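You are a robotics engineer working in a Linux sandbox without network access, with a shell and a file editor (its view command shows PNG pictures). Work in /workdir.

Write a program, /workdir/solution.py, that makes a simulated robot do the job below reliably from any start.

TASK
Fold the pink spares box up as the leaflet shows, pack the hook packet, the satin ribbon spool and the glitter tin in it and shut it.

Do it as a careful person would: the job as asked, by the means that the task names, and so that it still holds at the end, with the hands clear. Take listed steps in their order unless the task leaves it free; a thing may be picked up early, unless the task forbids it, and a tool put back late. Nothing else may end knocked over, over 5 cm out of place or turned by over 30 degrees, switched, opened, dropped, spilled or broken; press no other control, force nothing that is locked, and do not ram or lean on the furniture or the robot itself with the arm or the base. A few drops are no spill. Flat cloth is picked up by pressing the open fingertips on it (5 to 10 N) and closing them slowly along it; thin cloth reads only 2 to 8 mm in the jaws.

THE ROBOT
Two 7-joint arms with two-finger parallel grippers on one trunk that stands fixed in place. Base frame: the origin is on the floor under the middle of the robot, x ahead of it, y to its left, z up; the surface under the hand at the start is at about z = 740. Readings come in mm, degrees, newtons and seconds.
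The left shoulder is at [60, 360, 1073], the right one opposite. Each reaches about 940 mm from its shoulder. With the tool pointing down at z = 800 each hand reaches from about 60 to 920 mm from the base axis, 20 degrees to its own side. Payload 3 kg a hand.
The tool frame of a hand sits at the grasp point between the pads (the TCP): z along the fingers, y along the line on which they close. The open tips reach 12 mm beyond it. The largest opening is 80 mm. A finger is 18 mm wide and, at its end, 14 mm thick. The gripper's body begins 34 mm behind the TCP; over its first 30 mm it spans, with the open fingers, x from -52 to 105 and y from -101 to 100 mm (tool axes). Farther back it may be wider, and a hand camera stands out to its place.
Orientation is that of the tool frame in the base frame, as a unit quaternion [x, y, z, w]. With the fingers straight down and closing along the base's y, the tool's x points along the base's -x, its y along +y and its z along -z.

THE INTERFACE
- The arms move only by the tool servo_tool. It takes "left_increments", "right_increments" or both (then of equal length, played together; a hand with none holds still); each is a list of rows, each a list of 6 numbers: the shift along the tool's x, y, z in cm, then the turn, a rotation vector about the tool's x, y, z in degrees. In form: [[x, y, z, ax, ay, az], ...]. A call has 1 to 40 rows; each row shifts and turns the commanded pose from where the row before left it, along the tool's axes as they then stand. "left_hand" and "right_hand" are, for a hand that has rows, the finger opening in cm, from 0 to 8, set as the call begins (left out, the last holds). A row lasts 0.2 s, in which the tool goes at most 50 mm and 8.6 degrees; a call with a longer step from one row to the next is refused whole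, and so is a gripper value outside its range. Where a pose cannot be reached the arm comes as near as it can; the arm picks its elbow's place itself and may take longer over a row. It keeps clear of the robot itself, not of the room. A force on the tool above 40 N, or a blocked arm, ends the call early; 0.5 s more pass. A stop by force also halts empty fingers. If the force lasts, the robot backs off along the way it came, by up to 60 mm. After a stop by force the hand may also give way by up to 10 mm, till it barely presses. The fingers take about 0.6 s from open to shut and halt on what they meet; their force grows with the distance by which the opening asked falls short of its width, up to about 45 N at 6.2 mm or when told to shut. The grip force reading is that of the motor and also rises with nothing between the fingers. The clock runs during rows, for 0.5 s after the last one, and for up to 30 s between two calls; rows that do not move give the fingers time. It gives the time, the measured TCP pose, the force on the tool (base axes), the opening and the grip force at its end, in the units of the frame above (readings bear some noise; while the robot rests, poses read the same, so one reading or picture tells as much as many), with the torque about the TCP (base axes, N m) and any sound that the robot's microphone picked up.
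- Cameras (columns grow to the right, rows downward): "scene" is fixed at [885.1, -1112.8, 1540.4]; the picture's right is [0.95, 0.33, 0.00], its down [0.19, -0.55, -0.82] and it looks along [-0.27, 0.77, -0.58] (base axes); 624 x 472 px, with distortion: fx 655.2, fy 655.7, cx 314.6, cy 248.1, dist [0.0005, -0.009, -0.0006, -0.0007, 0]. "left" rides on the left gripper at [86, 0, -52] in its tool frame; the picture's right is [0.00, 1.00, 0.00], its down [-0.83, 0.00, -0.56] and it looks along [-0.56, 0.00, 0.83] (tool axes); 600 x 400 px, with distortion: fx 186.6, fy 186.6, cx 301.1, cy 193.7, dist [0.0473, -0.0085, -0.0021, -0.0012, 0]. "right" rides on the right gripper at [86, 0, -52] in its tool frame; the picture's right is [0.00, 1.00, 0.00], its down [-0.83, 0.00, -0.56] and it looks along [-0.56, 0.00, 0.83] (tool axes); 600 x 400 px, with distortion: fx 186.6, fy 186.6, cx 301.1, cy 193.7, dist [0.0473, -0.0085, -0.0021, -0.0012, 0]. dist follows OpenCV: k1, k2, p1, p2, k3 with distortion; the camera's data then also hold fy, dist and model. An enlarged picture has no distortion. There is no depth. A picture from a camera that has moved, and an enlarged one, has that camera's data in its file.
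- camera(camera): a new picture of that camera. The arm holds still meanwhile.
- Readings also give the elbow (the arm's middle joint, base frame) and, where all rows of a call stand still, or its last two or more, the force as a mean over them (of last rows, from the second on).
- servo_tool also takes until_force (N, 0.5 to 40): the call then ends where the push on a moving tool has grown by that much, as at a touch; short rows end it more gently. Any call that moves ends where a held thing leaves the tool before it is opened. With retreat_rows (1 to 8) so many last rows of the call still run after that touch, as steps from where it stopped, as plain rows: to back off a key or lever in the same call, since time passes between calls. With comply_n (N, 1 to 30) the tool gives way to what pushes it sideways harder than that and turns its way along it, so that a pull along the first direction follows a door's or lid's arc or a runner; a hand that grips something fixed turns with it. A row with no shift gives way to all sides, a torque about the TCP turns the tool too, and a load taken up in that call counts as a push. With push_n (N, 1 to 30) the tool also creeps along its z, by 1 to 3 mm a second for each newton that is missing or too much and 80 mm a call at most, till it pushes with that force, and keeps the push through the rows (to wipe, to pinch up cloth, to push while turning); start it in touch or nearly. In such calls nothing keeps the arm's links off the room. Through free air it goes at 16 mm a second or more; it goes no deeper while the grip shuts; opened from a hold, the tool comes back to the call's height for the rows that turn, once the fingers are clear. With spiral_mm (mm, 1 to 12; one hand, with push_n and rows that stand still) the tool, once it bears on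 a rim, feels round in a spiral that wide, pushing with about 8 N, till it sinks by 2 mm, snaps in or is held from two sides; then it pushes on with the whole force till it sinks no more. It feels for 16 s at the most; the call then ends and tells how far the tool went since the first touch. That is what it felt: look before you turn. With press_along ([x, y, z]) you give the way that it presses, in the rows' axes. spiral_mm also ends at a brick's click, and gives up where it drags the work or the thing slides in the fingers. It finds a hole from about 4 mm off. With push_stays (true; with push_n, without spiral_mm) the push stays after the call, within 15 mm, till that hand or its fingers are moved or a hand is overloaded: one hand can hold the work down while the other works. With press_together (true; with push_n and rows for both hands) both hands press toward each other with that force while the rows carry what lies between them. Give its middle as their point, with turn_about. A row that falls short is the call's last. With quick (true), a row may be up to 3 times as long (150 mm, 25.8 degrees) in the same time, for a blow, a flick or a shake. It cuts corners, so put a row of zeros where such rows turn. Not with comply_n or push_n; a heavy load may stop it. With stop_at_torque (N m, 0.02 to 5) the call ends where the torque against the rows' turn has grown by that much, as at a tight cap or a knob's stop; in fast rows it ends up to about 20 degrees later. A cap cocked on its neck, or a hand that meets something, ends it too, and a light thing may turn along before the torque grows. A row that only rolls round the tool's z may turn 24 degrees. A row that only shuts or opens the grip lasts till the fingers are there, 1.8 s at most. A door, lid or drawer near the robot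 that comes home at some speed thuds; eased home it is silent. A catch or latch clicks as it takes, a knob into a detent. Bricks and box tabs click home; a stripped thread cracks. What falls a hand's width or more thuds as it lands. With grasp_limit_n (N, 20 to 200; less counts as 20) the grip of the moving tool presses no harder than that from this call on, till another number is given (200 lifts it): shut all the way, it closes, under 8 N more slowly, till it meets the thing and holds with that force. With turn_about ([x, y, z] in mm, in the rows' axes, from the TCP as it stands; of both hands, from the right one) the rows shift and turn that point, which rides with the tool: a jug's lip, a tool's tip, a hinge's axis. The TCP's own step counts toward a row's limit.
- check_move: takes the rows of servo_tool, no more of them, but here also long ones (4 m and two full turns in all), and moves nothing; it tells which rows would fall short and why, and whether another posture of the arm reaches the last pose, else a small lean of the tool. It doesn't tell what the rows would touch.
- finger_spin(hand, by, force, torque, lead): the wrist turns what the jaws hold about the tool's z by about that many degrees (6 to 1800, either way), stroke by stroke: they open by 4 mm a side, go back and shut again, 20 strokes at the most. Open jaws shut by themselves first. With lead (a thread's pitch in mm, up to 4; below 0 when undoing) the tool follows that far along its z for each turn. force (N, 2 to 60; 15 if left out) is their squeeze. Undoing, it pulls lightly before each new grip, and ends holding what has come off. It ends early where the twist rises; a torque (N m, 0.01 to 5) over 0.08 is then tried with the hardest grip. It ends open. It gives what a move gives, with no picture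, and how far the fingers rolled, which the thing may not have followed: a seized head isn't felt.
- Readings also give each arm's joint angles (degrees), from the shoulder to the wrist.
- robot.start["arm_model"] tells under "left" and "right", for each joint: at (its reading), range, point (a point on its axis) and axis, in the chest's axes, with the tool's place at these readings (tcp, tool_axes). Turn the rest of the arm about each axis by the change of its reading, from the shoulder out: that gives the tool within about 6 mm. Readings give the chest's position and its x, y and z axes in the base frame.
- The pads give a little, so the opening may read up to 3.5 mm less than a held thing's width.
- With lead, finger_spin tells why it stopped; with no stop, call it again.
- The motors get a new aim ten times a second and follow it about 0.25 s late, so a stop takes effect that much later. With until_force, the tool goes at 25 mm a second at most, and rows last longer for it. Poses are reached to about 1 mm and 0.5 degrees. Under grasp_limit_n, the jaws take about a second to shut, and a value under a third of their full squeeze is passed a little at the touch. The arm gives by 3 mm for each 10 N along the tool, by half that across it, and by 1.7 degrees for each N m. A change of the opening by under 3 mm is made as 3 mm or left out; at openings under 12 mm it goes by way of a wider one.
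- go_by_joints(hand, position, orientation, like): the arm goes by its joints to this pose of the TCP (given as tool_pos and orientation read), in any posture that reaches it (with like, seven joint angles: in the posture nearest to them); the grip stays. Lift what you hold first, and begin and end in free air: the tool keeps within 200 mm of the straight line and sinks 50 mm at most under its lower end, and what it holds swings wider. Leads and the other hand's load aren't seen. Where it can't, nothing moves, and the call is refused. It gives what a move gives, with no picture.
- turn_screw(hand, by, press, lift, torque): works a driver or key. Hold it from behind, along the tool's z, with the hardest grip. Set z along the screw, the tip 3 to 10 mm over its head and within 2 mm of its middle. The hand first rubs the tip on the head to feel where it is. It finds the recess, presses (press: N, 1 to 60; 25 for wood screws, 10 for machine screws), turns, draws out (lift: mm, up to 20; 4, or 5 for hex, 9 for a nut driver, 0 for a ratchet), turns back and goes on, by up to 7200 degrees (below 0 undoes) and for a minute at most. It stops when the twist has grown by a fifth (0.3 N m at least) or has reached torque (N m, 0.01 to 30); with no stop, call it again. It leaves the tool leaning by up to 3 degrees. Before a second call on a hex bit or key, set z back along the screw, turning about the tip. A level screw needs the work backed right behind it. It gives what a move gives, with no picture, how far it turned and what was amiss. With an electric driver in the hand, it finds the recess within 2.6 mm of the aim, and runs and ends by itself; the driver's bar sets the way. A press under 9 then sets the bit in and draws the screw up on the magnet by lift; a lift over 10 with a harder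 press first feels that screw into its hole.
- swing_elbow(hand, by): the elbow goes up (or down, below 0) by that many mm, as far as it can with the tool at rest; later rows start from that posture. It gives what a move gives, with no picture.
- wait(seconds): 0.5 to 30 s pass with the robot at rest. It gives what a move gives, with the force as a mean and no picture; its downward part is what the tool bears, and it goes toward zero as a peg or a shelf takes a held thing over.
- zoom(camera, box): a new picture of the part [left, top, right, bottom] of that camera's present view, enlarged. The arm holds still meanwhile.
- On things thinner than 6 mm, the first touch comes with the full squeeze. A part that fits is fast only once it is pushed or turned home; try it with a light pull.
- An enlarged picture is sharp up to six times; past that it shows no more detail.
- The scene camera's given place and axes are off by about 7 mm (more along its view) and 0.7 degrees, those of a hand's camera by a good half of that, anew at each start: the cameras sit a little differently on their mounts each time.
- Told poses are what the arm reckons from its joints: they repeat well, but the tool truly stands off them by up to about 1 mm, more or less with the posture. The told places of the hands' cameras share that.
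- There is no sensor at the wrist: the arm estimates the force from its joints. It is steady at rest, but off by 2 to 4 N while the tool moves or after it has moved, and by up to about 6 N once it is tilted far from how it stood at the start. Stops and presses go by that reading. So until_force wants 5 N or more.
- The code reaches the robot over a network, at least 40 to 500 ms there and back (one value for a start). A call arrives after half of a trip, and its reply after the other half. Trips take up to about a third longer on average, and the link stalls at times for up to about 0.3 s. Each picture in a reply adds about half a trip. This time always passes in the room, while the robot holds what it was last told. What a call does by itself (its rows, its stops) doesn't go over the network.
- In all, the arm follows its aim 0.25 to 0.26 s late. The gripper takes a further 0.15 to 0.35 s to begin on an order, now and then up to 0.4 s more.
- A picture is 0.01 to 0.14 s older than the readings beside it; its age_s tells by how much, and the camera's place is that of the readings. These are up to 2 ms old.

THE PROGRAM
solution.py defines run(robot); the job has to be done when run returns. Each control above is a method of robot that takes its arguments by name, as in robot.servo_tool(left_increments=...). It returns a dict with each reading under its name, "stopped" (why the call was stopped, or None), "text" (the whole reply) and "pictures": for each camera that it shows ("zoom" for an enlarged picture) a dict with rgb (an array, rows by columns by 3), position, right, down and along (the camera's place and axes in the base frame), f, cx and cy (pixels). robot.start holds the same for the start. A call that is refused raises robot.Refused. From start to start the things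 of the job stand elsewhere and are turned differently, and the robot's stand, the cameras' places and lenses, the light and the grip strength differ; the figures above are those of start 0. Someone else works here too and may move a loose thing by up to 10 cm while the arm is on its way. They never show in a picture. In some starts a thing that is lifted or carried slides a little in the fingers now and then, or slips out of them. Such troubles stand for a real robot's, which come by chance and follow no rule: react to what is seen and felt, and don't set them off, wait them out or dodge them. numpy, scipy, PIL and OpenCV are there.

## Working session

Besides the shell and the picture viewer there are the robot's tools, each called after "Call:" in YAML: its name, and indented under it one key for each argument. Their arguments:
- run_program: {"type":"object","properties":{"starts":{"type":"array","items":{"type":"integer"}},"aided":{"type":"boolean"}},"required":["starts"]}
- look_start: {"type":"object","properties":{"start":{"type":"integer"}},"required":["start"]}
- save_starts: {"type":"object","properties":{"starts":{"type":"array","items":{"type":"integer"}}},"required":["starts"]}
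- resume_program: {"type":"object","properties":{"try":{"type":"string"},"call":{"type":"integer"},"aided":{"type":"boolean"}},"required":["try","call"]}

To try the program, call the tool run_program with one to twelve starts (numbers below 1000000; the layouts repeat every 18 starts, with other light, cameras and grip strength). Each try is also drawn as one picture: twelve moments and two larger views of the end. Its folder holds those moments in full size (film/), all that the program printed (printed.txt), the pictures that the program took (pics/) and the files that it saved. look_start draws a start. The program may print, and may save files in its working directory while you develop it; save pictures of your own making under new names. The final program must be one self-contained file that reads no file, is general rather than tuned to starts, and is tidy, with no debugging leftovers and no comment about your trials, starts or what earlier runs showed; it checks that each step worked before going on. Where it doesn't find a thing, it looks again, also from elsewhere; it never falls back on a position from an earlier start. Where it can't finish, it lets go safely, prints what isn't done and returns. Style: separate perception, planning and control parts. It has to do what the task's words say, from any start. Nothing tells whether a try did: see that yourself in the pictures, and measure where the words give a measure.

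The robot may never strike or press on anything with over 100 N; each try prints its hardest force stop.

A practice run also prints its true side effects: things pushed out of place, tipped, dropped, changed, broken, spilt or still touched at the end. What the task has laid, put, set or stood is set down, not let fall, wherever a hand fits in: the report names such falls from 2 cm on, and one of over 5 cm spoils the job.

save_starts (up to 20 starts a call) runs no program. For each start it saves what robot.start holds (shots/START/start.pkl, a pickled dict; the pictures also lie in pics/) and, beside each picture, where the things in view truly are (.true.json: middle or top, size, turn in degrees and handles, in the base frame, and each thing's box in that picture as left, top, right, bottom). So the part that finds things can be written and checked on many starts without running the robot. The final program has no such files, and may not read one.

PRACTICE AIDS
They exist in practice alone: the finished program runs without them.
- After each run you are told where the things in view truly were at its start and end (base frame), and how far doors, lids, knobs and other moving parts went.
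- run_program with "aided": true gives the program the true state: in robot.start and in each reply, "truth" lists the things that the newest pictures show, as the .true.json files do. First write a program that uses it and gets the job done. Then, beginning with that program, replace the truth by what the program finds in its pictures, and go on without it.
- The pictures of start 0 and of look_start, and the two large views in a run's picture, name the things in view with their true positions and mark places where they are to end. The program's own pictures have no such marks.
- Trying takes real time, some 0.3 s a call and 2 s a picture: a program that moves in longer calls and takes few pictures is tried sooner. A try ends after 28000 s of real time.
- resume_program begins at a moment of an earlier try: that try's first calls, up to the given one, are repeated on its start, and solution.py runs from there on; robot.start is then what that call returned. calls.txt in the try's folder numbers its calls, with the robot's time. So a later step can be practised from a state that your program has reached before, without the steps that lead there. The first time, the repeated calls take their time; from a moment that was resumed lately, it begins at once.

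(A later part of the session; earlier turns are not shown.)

```bash
cd /workdir; cat src/c_plan.py
```

```text
# ======================================================================== planning: strokes
# A stroke is a list of legs; a leg is one servo call. All poses are in the box frame.

Key = namedtuple('Key', 'p R angles')                       # a pose, and the creases as they stand by then
Leg = namedtuple('Leg', 'keys opening options', defaults=(None, {}))
Way = namedtuple('Way', 'cost legs')                        # one way of making a stroke

HOVER = 125.0
WIDE = 80.0
RIM = 54.5


class Crease:
    """A level crease, and the stretch of card beyond it. Angles count from the table."""

    def __init__(self, hinge, out, length):
        self.hinge, self.out, self.length, self.along = hinge, out, length, np.cross(out, Z)

    @classmethod
    def of(cls, name, shift=0.0):
        panel = PANELS[name]
        return cls(panel.hinge + shift * np.cross(panel.out, Z), panel.out, ((panel.outline - panel.hinge) @ panel.out).max())

    def direction(self, angle):
        return self.out * np.cos(np.radians(angle)) + Z * np.sin(np.radians(angle))

    def face(self, angle, radius):
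        """The point of the card's outer face at this radius."""
        return self.hinge + radius * self.direction(angle) - CARD / 2 * self.direction(angle + 90)


def key(point, R, spot, angles):
    """The pose that brings a spot of the hand (tool frame) to a point."""
    return Key(point - R @ spot, R, angles)


def moved(k, shift):
    return Key(k.p + shift, k.R, k.angles)


def raised(k, height):
    return moved(k, height * Z)


def low_corner(R):
    """Where along the tool's x the fingertips are lowest."""
    return -HALF_PAD * np.sign(R[2, 0]) if abs(R[2, 0]) > 0.02 else 0.0


def hold_ways(places, headings, leans, opening=WIDE, height=CARD, force=28):
    """Ways to press the box on the table with both fingertips."""
    ways = []
    for (x, y), angle, lean in itertools.product(places, headings, leans):
        R = pointing_down(heading(angle))
        R = leaned(R, R[:, 0], lean)
        down = key(vec(x, y, height), R, vec(low_corner(R), 0, TIP), None)
        keys = [moved(raised(down, 14), -gap * R[:, 2]) for gap in (HOVER - 14, 36, 16)] + [raised(down, h) for h in (14, 5, 0)]
        ways.append(Way(abs(lean) / 20, [Leg(keys, opening, {'hold': force})]))
    return ways


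def view_ways(target, headings, height, lean=0):
    """Ways to hold a hand's camera over a point, with the camera to the side of these headings."""
    ways = []
    for (rank, angle), ahead in itertools.product(enumerate(headings), (70, 20, 120)):
        R = leaned(pointing_down(heading(angle - 90)), heading(angle), lean)
        ways.append(Way(rank / 2 + abs(ahead - 70) / 50, [Leg([Key(target + ahead * heading(angle) + height * Z, R, {})], WIDE)]))
    return ways


class Pusher:
    """A flat of a fingertip that faces a crease from outside: the pad of the outer finger, or the flanks of both."""

    def __init__(self, crease, flip, sway, folded, opening=0):
        self.crease, self.flip, self.folded, self.opening = crease, flip, folded, opening
        self.upright = leaned(pointing_down(flip * (crease.out if opening else crease.along)), crease.along, sway)
        self.thickness = FINGER if opening else 2 * HALF_PAD

    def at(self, point, tilt, angle):
        R = leaned(self.upright, self.crease.out, tilt)
        if self.opening:
            return key(point, R, vec(low_corner(R), self.flip * self.opening / 2, TIP), self.folded(angle))
        return key(point, R, vec(-HALF_PAD * np.sign(R[:, 0] @ self.crease.out), 0, TIP), self.folded(angle))

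    def by_edge(self, tilt, steps):
        """Keys at (distance out, height) from the foot of the flat panel's edge."""
        edge = self.crease.face(0, self.crease.length)
        return [self.at(edge + out * self.crease.out + height * Z, tilt, 0) for out, height in steps]

    def push(self, angle, tilt, depth):
        """The key that has the card at an angle: up to about upright by its edge, beyond that by its face."""
        crease = self.crease
        if angle < 90 - tilt:
            point = crease.face(angle, crease.length) - depth * (rot(crease.along, -tilt) @ Z)
        else:
            point = crease.face(angle, crease.length - depth)
            point = point - max(self.thickness * np.sin(np.radians(angle + tilt - 180)), 0) * crease.direction(angle + 90)
        return self.at(point, tilt, angle)


def prise_ways(name, angles, shifts, squeeze, peaks):
    """Ways to take a flat panel up by friction on its edge, and again with a lower bite, so that the crease keeps a bend."""
    ways = []
    for shift, flip, sway, opening in itertools.product(shifts, (1, -1), (0, 10, -10), (WIDE, 62)):
        pad = Pusher(Crease.of(name, shift), flip, sway, lambda angle: {**angles, name: angle}, opening)
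        tilt = np.degrees((CARD + 1.1) / opening)       # just enough for the inner finger to clear the card
        by_edge = partial(pad.by_edge, tilt)
        push, again = ({'push': -force * pad.crease.out} for force in (squeeze, squeeze - 4))
        first, second = ([pad.push(a, tilt, 1.5) for a in np.linspace(0, top, rows + 1)[1:]] for top, rows in zip(peaks, (6, 9)))
        legs = [Leg(by_edge([(30, HOVER), (7, 22)]), opening), Leg(by_edge([(7, 8), (7, 2), (7, 0), (4, -0.5), (1, -0.5)])),
                Leg(by_edge([(1, -0.5)]) * 7, None, push), Leg(first, None, push),
                Leg(by_edge([(3, 19), (11, 12), (11, 3), (9, 0), (5, -0.3), (3, -0.3)])),
                Leg(by_edge([(3, -0.3)]) * 6, None, again), Leg(second, None, {**again, 'dwell': 2}),
                Leg(by_edge([(-5, 21), (3, 16), (10, 16), (18, 45), (30, HOVER)]))]
        ways.append(Way(abs(sway) / 8 + abs(shift - shifts[0]) / 60 + (WIDE - opening) ** 2 / 250, legs))
    return ways


def buckle_ways(angles):
    """Ways to fold the inner wall over with one pad. A hard squeeze along the card makes its own crease give, not the one beside it."""
    ways = []
    for shift, flip, sway, lean in itertools.product((0, 8, -8), (1, -1), (0, 8, -8), (10, 22)):
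        pad = Pusher(Crease.of('inner', shift), flip, sway, lambda angle: {**angles, 'inner': angle}, WIDE)
        tilt = np.degrees((CARD + 1.1) / WIDE)
        by_edge = partial(pad.by_edge, tilt)
        feel, hard, eased = ({'push': -force * pad.crease.out} for force in (10, 28, 16))

        def arc(steps):
            return [pad.push(a, np.interp(a, (60, 110), (tilt, lean)), np.interp(a, (60, 90), (1.5, 14))) for a in steps]

        back = arc(np.linspace(140, 66, 7)[1:])
        legs = [Leg(by_edge([(10, HOVER), (7, 22)]), WIDE), Leg(by_edge([(7, 8), (7, 2), (7, 0), (4, -0.5), (1, -0.5)])),
                Leg(by_edge([(1, -0.5)]) * 4, None, feel), Leg(by_edge([(1, -1.5)]) * 5, None, hard), Leg(arc(np.linspace(6, 36, 6)), None, hard),
                Leg(arc([36, 36, *np.linspace(36, 60, 6)]), None, eased), Leg(arc(np.linspace(68, 140, 13)), None, {'dwell': 5}),
                Leg(back + [moved(back[-1], 10 * pad.crease.out + height * Z) for height in (10, 45, HOVER - 30)])]
        ways.append(Way(abs(sway) / 8 + abs(shift) / 30 + lean / 40, legs))
    return ways


def overfold_ways(name, angles, shifts, peak, force):
    """Ways to push a raised panel over and press it down, so that it springs back to about upright."""
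    ways = []
    for shift, flip, lean in itertools.product(shifts, (1, -1), (12, 22)):
        flank = Pusher(Crease.of(name, shift), flip, 0, lambda angle: {**angles, name: angle})
        crease = flank.crease

        def arc(steps):
            return [flank.push(a, np.interp(a, (35, 75), (2, lean)), 9) for a in steps]

        low = max(angles.get(name, 0) - 14, 12)
        start = moved(arc([low])[0], 9 * crease.out)
        press = -force * crease.direction(90 - (180 - peak) / 2)
        back = arc(np.linspace(peak, 70, 7)[1:])
        legs = [Leg([raised(start, HOVER), raised(start, 25), raised(start, 6), start], 0),
                Leg(arc(np.linspace(low, peak, 22)), None, {'press': press} if force else {'dwell': 5}),
                Leg(back + [raised(back[-1], 45), raised(back[-1], HOVER - 30)])]
        ways.append(Way(abs(lean - 12) / 20 + abs(shift - shifts[0]) / 60, legs))
    return ways


def outside(name, state, y, x=0.0):
    """Where a point of a panel's outer face, given as on the flat blank, is in this state."""
    R, t = panel_frames(state)[name]
    return R @ vec(x, y, 0) + t


def swing_ways(angles):
    """Ways to stand the back wall up by pushing the far end of the lid from behind."""
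    ways = []
    crease = Crease(PANELS['back'].hinge, Y, 174.5)
    for x, flip, tilt in itertools.product((0, 30, -30), (1, -1), (33, 25, 42)):
        flank = Pusher(Crease(crease.hinge + x * X, Y, crease.length), flip, 0, lambda angle: {**angles, 'back': angle})

        def arc(steps):
            return [flank.push(a, np.interp(a, (55, 90), (tilt, 20)), np.interp(a, (25, 90), (16, 13))) for a in steps]

        up, down = arc(np.linspace(angles['back'], 89, 16)), arc(np.linspace(89, 46, 8)[1:])
        start, end = moved(up[0], 22 * Y), moved(down[-1], 16 * Y)
        above = moved(start, -60 * start.R[:, 2])
        legs = [Leg([raised(above, 30), above, start], 0), Leg(up, None, {'dwell': 6}), Leg(down + [end, raised(end, 60)])]
        ways.append(Way(abs(x) / 60 + abs(tilt - 33) / 15, legs))
    return ways


def shut_ways(angles):
    """Ways to swing the lid over with the rear finger, tuck its flap in with the front one and press it home."""
    ways = []
    back, lid, flap = (angles.get(name, 0) for name in ('back', 'lid', 'flap'))
    for x, flip in itertools.product((0, 20, -20, 40, -40), (1, -1)):
        def tool(tilt):
            return leaned(pointing_down(flip * Y), Y, tilt)

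        def rear(back, lid, depth, tilt, opening, gap=0.0, flap=flap):
            state = {**angles, 'back': back, 'lid': lid, 'flap': flap}
            point = outside('lid', state, 241 - depth, x)
            if back + lid < 90 - tilt:
                point = outside('lid', state, 241, x) + depth * tool(tilt)[:, 2]
            return key(point + gap * flip * tool(tilt)[:, 1], tool(tilt), vec(0, flip * opening / 2, TIP), state)

        def front(back, lid, flap, radius=32):
            state = {**angles, 'back': back, 'lid': lid, 'flap': flap}
            tip = outside('flap', state, 241 + radius, x)
            along = unit(outside('lid', state, 118) - outside('lid', state, 241))
            foot = outside('lid', state, 241, x) + np.cross(X, along)
            foot = foot + along * ((tip - foot) @ along)
            span = foot + along * np.sqrt(66 ** 2 - ((tip - foot) ** 2).sum()) - tip
            return key(tip, tool(-np.degrees(np.arctan2(span[2], span[1]))), vec(0, -flip * 33, TIP), state)

        start = rear(back, lid, 11, 46, WIDE, 22)
        above = moved(start, -60 * start.R[:, 2])
        stand = [rear(a, lid, np.interp(a, (45, 90), (11, 20)), np.interp(a, (45, 90), (46, 20)), WIDE) for a in np.linspace(back, 90, 10)]
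        over = [rear(90, a, np.interp(a, (5, 50), (20, 38)), 20, WIDE) for a in np.linspace(lid, 58, 15)[1:]]
        tuck = [front(*step) for step in ((90, 60, flap), (89, 61, flap + 8), (87, 63, 70), (86, 65, 80), (85, 66, 90), (85, 67, 99), (85, 68, 107),
                                          (85, 70, 111), (85, 73, 111), (85, 76, 111, 30), (85, 79, 110, 25), (85, 82, 106, 20), (85, 85, 95, 14))]
        held = tuck[-1].p + tuck[-1].R @ vec(0, flip * 33, TIP)
        clear = key(held, tool(0), vec(0, flip * WIDE / 2, TIP), tuck[-1].angles)
        home = [rear(85, a, 62, np.interp(a, (86, 92), (0, 10)), WIDE, flap=90) for a in np.linspace(87, 95, 6)]
        legs = [Leg([raised(above, 30), above, start], WIDE), Leg(stand + over), Leg(tuck[:1] * 2, 66), Leg(tuck[1:]), Leg([clear], WIDE),
                Leg(home, None, {'release': True, 'dwell': 1}), Leg([raised(home[-1], h) for h in (0, 6, 14, 30, 90)])]
        ways.append(Way(abs(x) / 60, legs))
    return ways


def steer_legs(name, spot, reach, flip, states, back, dwell):
    """Grips a standing panel at a spot, the fingers along reach (both as on the flat blank), and steers it."""
    held = np.column_stack([np.cross(flip * Z, reach), flip * Z, reach])

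    def at(state, short=0.0):
        R, t = panel_frames(state)[name]
        return Key(R @ (spot - short * reach) + t, R @ held, state)

    start, end = at(states[0]), at(back[-1])
    return [Leg([raised(at(states[0], 35), 60), at(states[0], 35), start], 34), Leg([start], 0, {'grasp_limit_n': 20}),
            Leg([at(s) for s in states[1:]], None, {'dwell': dwell}), Leg([at(s) for s in back]), Leg([end], 30),
            Leg([at(back[-1], 35), raised(at(back[-1], 35), 60)])]


def ear_ways(name, angles, peak=147):
    """Ways to turn an ear inward round its upright crease."""
    panel = PANELS[name]
    sign = np.sign(panel.hinge[0])
    spot = vec(sign * 127, panel.hinge[1] + 42 * panel.out[1], CARD / 2)
    angles = {**angles, panel.parent: min(angles[panel.parent], 87)}
    states = [{**angles, name: a} for a in np.linspace(angles.get(name, 0), peak, 19)]
    back = [{**angles, name: a} for a in np.linspace(peak, 0.6 * peak, 8)[1:]]
    return [Way(abs(sway) / 10, steer_legs(name, spot, rot(Z, sway) @ (-sign * X), flip, states, back, 4))
            for flip in (1, -1) for sway in (0, 12, -12)]


def rolled(angles, front, top, inner):
    return {**angles, 'front': front, 'top': top, 'inner': inner}


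def lift_front_ways(angles):
    """Ways to raise the front wall some way by the upright inner wall."""
    bend = vec(angles['top'], angles['inner'])
    states = [rolled(angles, front, *bend * min((112 - front) / bend.sum(), 1)) for front in np.linspace(angles.get('front', 0), 48, 13)]
    return [Way(abs(sway) / 10 + abs(x) / 60, steer_legs('inner', vec(x, -163, CARD / 2), rot(Z, sway) @ Y, flip, states, states[-2:6:-2], 3))
            for flip in (1, -1) for x in (0, 25, -25, 50, -50) for sway in (0, 12, -12)]


def lift_back_ways(angles):
    """Ways to raise the back wall and the lid some way by a wing."""
    states = [{**angles, 'back': back} for back in np.linspace(angles.get('back', 0), 60, 16)]
    return [Way(abs(sway - 26) / 10, steer_legs(name, vec(sign * 111, 185, CARD / 2), rot(Z, sign * sway) @ (-sign * X), flip, states, states[-2:6:-2], 4))
            for name, sign in (('wing+', 1), ('wing-', -1)) for flip in (1, -1) for sway in (26, 18, 32)]


def roll_front_ways(angles):
    """Ways to stand the front wall up with one pad, roll the inner wall over the ears with the other and press it home."""
    # The tip of the outer pad (y, z), the tilt of the hand, its opening, and the inner crease by then.
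    closing = [(-71, 50, 38, 66, 95), (-71, 50, 38, 56, 95), (-71, 50, 38, 46, 95), (-71, 50, 38, 36, 95)]
    sinking = [(-70.5, 48, 34, 36, 95), (-70, 46, 30, 36, 95), (-70, 44, 27, 36, 95), (-70, 42, 24, 36, 100), (-70, 40, 22, 36, 105)]
    pinching = [(-70, 35, 17, 30, 120), (-70, 30, 12, 24, 135), (-69.5, 24, 6, 18, 150), (-69, 16, 0, 14, 170)]
< truncated lines 277-530 >
...e(1, p.shape[1]):
            if i == p.shape[1] - 1 or np.abs(p[:, i] - p[:, spread[-1]]).max() > 12 or p[0, i, 2] < p[0, i + 1, 2] - 8:
                spread.append(i)

        cost = np.array([way.cost for way in ways], float)
        for failure in filter(None, self.failures):
            first = failure.legs[0].keys[0]
            cost += 6 * (failure.hand == hand) * (np.linalg.norm(local[:, 0] - first.p, axis=1) < 20) * ((turned[:, 0] * first.R).sum((1, 2)) > 2.95)
        card = np.inf
        for i in spread:
            bulk, radii = box.from_world(palm[:, i]), HAND_RADII
            if states:
                bulk, radii = np.concatenate([bulk, box.from_world(fingers[:, i, :4])], 1), np.concatenate([radii, FINGER_RADII[:4]])
            for angles in [keys[0][i].angles] if states is None else states if i == spread[-1] else states[:2]:
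                card = np.minimum(card, (distance_to_card(bulk, angles) - radii).min(1))
        cost += shortfall(card, -1, 7) + shortfall((self.room.distance(fingers[:, spread], but) - FINGER_RADII).min((1, 2)), -1, 7)
        cost += shortfall((self.room.distance(palm[:, spread], but) - HAND_RADII).min((1, 2)), 3, 25)
        if 'hold' in ways[0].legs[0].options:
            cost += shortfall(self.room.on_table(fingers[:, -1, 4:]).min(1), -15, 15)

        hopeful = np.argsort(cost)[:max(1, (cost < FORBIDDEN).sum())]
        chosen, swivel = np.tile(hopeful, len(SWIVELS)), np.repeat(SWIVELS, len(hopeful))
        q, first_miss = arm.postures(p[chosen, 0], R[chosen, 0], swivel)
        path, misses = arm.track(p[chosen], R[chosen], q)
        miss = np.maximum(misses.max(1), first_miss)
        balls = np.stack([arm.balls(path[:, i]) for i in spread], 1)
        links, radii = balls[:, :, len(HAND_RADII):], ARM_RADII[len(HAND_RADII):]
        cost = cost[chosen] + np.abs(swivel) / 50 + np.where(miss > 1.5, FORBIDDEN + miss, 0) + shortfall(arm.margin(path).min(1), 3, 18)
        cost += shortfall((balls[..., 2] - ARM_RADII).min((1, 2)) - box.origin[2], 21, 30)
        cost += shortfall((self.room.distance(links) - radii).min((1, 2)), 5, 35)
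        held = np.array(spread) < len(held_keys(ways[0]))
        return [Choice(c, hand, ways[i].legs, q) for c, i, q in zip(cost, chosen, path)], balls[:, held]

    def ranked(self, hand, box, ways, **options):
        """The choices that are not forbidden (or else the least bad one), the best first, with their sweeps."""
        choices, balls = self.rate(hand, box, ways, **options)
        costs = np.array([c.cost for c in choices])
        order = np.argsort(costs)[:max(1, (costs < FORBIDDEN).sum())]
        return [choices[i] for i in order], balls[order]

    def alone(self, box, ways, hands=HANDS, **options):
        return min((self.ranked(hand, box, ways, **options)[0][0] for hand in hands), key=lambda c: c.cost)

    def pair(self, box, works, holds, present=None, limit=FORBIDDEN):
        """The best stroke together with the best hold for the other hand. A present hold is kept if it serves."""
        states = distinct_states(held_keys(works[0]))
        best = Pair(limit, None, None)
        for strokes, sweeps in sorted((self.ranked(hand, box, works) for hand in HANDS), key=lambda found: found[0][0].cost):
            if strokes[0].cost - 3 * (present is not None) > best.cost:
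                continue
            grips, stands = self.ranked(other(strokes[0].hand), box, holds, states=states)
            costs = np.array([c.cost - 3 * (present is not None and c.legs is present.legs and c.hand == present.hand) for c in grips])
            for stroke, sweep in zip(strokes[:60], sweeps):
                if stroke.cost + costs.min() >= best.cost:
                    break
                hopeful, total = np.arange(len(grips)), stroke.cost + costs
                for part in (sweep[[sweep[:, 0, 2].argmin()]], sweep[::4], sweep):
                    hopeful = hopeful[total < best.cost]
                    total = stroke.cost + costs[hopeful] + 2 * shortfall(gap_between(part, stands[hopeful, -1]), 4, 18)
                if any('release' in leg.options for leg in stroke.legs):
                    total += 2 * shortfall(np.minimum(*(gap_between(sweep[-1:], stands[hopeful, i]) for i in (0, 1))), 5, 20)
                if len(hopeful) and total.min() < best.cost:
                    best = Pair(total.min(), stroke, grips[hopeful[total.argmin()]])
        return best

    def beside(self, box, works, hand, others):
        """The best stroke for a hand while the other arm stands in a given posture."""
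        strokes, sweeps = self.ranked(hand, box, works)
        stand = self.arms[other(hand)].balls(others[None])
        costs = [c.cost + 2 * shortfall(gap_between(sweep, stand)[0], 1, 20) for c, sweep in zip(strokes[:60], sweeps)]
        return strokes[np.argmin(costs)]._replace(cost=min(costs))

    def strain(self, box, strokes, limit=np.inf):
        """By how much a row of strokes is harder than is comfortable, counted up to a limit."""
        boxes = itertools.accumulate(strokes[:-1], lambda box, stroke: box.changed(stroke.leaves), initial=box)
        total = 0.0
        for stroke, state in reversed(list(zip(strokes, boxes))):
            total += max(self.pair(state, stroke.ways(state.angles), stroke.holds, limit=min(limit - total + COMFORTABLE, FORBIDDEN)).cost - COMFORTABLE, 0)
            if total >= limit - 1e-6:
                return limit
        return total

    def may_move(self, box, shift, turn):
        """Whether the box can slide that way without touching anything or leaving the table."""
        card = np.concatenate([EDGE_SAMPLES[name][0][::2] @ R.T + t for name, (R, t) in panel_frames(box.angles).items() if name != 'top'])
        places = [box.changed(shift=share * shift, turn=share * turn) for share in np.linspace(0, 1, 7)]
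        gaps = self.room.distance(np.array([place.to_world(card) for place in places]))
        edges = [self.room.on_table(place.to_world(PANELS['base'].outline)).min() for place in places]
        return bool((gaps >= np.minimum(gaps[0] - 1, 9)).all()) and min(edges) >= min(edges[0], 12)

    def better_place(self, box, strain):
        """A move of the box that lowers the strain of what comes next, and the stroke that makes it; None if there is none."""
        least, best, since = strain(box, np.inf) - 3, None, 0
        for shift, turn in MOVES:
            since += best is not None
            if least < 2 or since > 30:
                break
            if self.may_move(box, shift, turn):
                cost = strain(box.changed(shift=shift, turn=turn), min(least, FORBIDDEN / 2))
                if cost < min(least, FORBIDDEN / 2):
                    drag = self.alone(box, move_ways(box.angles, shift, turn))
                    if drag.cost < 2 * COMFORTABLE:
                        least, best = cost - 1, (shift, turn, drag)
        return best

    def transfer(self, box, thing, packed, layout):
        """The best grip on a thing, with the stroke that picks it up and the places for it in the box."""
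        best = Transfer(FORBIDDEN, None, None, None)
        for across in (0, 1) if thing.name == PACKET else (0,):
            slots = free_slots([name for name in SHAPES if name not in packed], across if thing.name == PACKET else layout, packed.values())
            for lean, hand in itertools.product((0, 11, -11, 21, -21, 27, -28, -35), HANDS) if slots[0].cost < FORBIDDEN else ():
                if abs(lean) / 8 < best.cost:
                    grip = Grip(across, lean)
                    pick = self.alone(box, pick_ways(box, thing, grip), (hand,), but=thing.name)
                    if pick.cost < best.cost:
                        place = self.alone(box, place_ways(box.angles, grip, slots), (hand,), states=[box.angles], but=thing.name)
                        best = min(best, Transfer(pick.cost + place.cost, grip, pick, slots), key=lambda found: found.cost)
        return best

    def placing_strain(self, box, packed, layouts):
        """By how much it is harder than is comfortable to set the next thing down in the box."""
        names = [name for name in SHAPES if name not in packed]
        grips = {layout: Grip(layout * (names[0] == PACKET), 0) for layout in layouts}
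        ways = [way for layout, grip in grips.items() for way in place_ways(box.angles, grip, free_slots(names, layout, packed.values()))]
        return max(self.alone(box, ways, states=[box.angles]).cost - COMFORTABLE, 0)

    def better_spot(self, box, thing, packed, layout):
        """A clear shift over the table that makes a thing easy to take, and the stroke that draws it there; None if there is none."""
        def remoteness(shift):
            return np.linalg.norm(shift) / 3 + min(np.linalg.norm(thing.foot + shift - arm.shoulder) for arm in self.arms.values())

        outline = thing.outline() + 5 * Z
        for shift in sorted((length * heading(angle) for length in (35, 70) for angle in range(0, 360, 20)), key=remoteness):
            swept = outline + np.linspace(0, 1, 8)[:, None, None] * shift
            gaps = np.minimum(self.room.distance(swept, thing.name), distance_to_card(box.from_world(swept), box.angles))
            if (gaps >= np.minimum(gaps[0] - 1, 9)).all() and self.room.on_table(swept[-1]).min() > 15:
                drag = self.alone(box, fetch_ways(box, thing, shift), but=thing.name)
                if drag.cost < 2 * COMFORTABLE and self.transfer(box, Thing(thing.name, thing.foot + shift, thing.yaw), packed, layout).cost < 2 * COMFORTABLE:
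                    return shift, drag
        return None

    def bulk(self, reading):
        """Centres and radii of balls that cover both arms as they stand."""
        centres = []
        for hand, arm in self.arms.items():
            p, R = tool_pose(reading, hand)
            centres += [arm.balls(vec(*reading[hand + '_joint angles'])[None])[0], p + finger_balls(reading[hand + '_grip_width']) @ R.T]
        return np.concatenate(centres), np.tile(np.concatenate([ARM_RADII + 3, FINGER_RADII + 4]), 2)

    def park(self, q, outward=0):
        """A posture drawn back high on the arm's own side, with the hand turned as it is in q."""
        return vec(8 - outward, -30, 0, 146, 0, 64, np.clip(q[6], -180, 90))

    def clearance(self, hand, q, others, box):
        """For a table of postures, how far the arm is from the other one, the room and the card."""
        arm, flat = self.arms[hand], q.reshape(-1, 7)
        p, R, _, _ = arm.forward(flat)
        balls = arm.balls(flat)
        tips = p[:, None] + np.outer((-1, 0, 1), 40 * Y) @ R.transpose(0, 2, 1)
        bulk, radii = np.concatenate([tips, balls], 1), np.concatenate([[22] * 3, ARM_RADII])
        gaps = np.minimum(self.room.distance(bulk), bulk[..., 2] - box.origin[2]) - radii
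        low = bulk[..., 2] < box.origin[2] + 320
        gaps[low] = np.minimum(gaps[low], distance_to_card(box.from_world(bulk[low]), box.angles) + 10 - np.broadcast_to(radii, low.shape)[low])
        return np.minimum(gaps.min(1), gap_between(self.arms[other(hand)].balls(others[None]), balls)).reshape(q.shape[:-1])

    def detours(self, hand, start, goal):
        """Groups of rows of stops between two postures, the simplest first."""
        arm = self.arms[hand]

        def shifted(q, shift):
            p, R, _, _ = arm.forward(q[None])
            return arm.inverse(p + shift + 50 * unit(arm.shoulder - p[0]), R, q[None], 8)[0][0]

        def rolled_like(q, model):
            return np.append(q[:6], model[6])

        yield [[]]
        up, down = shifted(start, 110 * Z), shifted(goal, 110 * Z)
        yield [[up], [down], [up, down], [rolled_like(down, start), down], [up, rolled_like(up, goal)], [self.park(start)]] + [
            before + [self.park(start, outward), self.park(goal, outward)] + after
            for outward in (0, 30) for before in ([], [up]) for after in ([], [down])]
        for height in (40, 160):
            shifts = [130 * heading(angle) + height * Z for angle in ROUND]
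            ups, downs = ([[shifted(q, shift)] for shift in shifts] for q in (start, goal))
            parks = [self.park(start, 15), self.park(goal, 15)]
            yield ups + downs + [before + after for before, after in zip(ups, downs)] + [before + parks + after for before, after in zip(ups, downs)]

    def route(self, hand, start, goal, others, box):
        """A clear way for an arm to a posture, or None. The servo does not steer the elbow, so that may have to be set on the way."""
        arm, count = self.arms[hand], 30
        enough = min(self.clearance(hand, np.array([start, goal]), others, box).min(), 30) - 2
        best, widest = None, min(enough, 4) - 1
        for group in self.detours(hand, start, goal):
            lines = np.array([arm.spread([start, *stops, goal], count) for stops in group])
            p, R = (part.reshape(lines.shape[:2] + part.shape[1:]) for part in arm.forward(lines.reshape(-1, 7))[:2])
            (onward, miss), (backward, back_miss) = arm.track(p, R, lines[:, 0]), arm.track(p[:, ::-1], R[:, ::-1], lines[:, -1])
            backward = backward[:, ::-1]
            before, after, amid = self.clearance(hand, np.array([onward, backward, (onward + backward) / 2]), others, box)
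            before, after = np.where(miss < 4, before, -np.inf), np.where(back_miss[:, ::-1] < 4, after, -np.inf)
            roomy = np.min([before, after, amid], 0) - 25
            switched = np.min([np.minimum.accumulate(before, 1), np.minimum.accumulate(after[:, ::-1], 1)[:, ::-1], roomy], 0)
            plain = [arm.apart(q, goal) < 14 and np.abs(q - goal).max() < 12 for q in onward[:, -1]]
            for i in range(len(group)):
                at = np.argmax(np.minimum(switched[i], enough) + np.minimum(roomy[i], 60) / 60 + np.minimum(np.abs(backward[i, :, 1]), 20) / 4)
                gap = before[i].min() if plain[i] else switched[i, at]
                if gap > widest + 1:
                    best, widest = Route(lines[i], None, None) if plain[i] else Route(lines[i, :at + 1], backward[i, at], lines[i, at:]), gap
                if widest >= enough:
                    return best
        return best

    def out_of_the_way(self, choice, start, idle, may_stay):
        """Where the idle arm should stand for a stroke of the other and the trip to it: parked, or as it does."""
        arm = self.arms[other(choice.hand)]
        sweep = self.arms[choice.hand].balls(np.concatenate([np.linspace(start, choice.postures[0], 12), choice.postures[::3]]))
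        places = np.array([idle] + [self.park(idle, outward) for outward in (0, 20, 40, 60)])
        balls = arm.balls(places)
        gaps = np.minimum(gap_between(sweep, balls), 2 * (self.room.distance(balls) - ARM_RADII).min(1))
        return places[np.argmax(np.append(min(gaps[0], 40) + 30 if may_stay else -np.inf, np.minimum(gaps[1:], 70)))]
```

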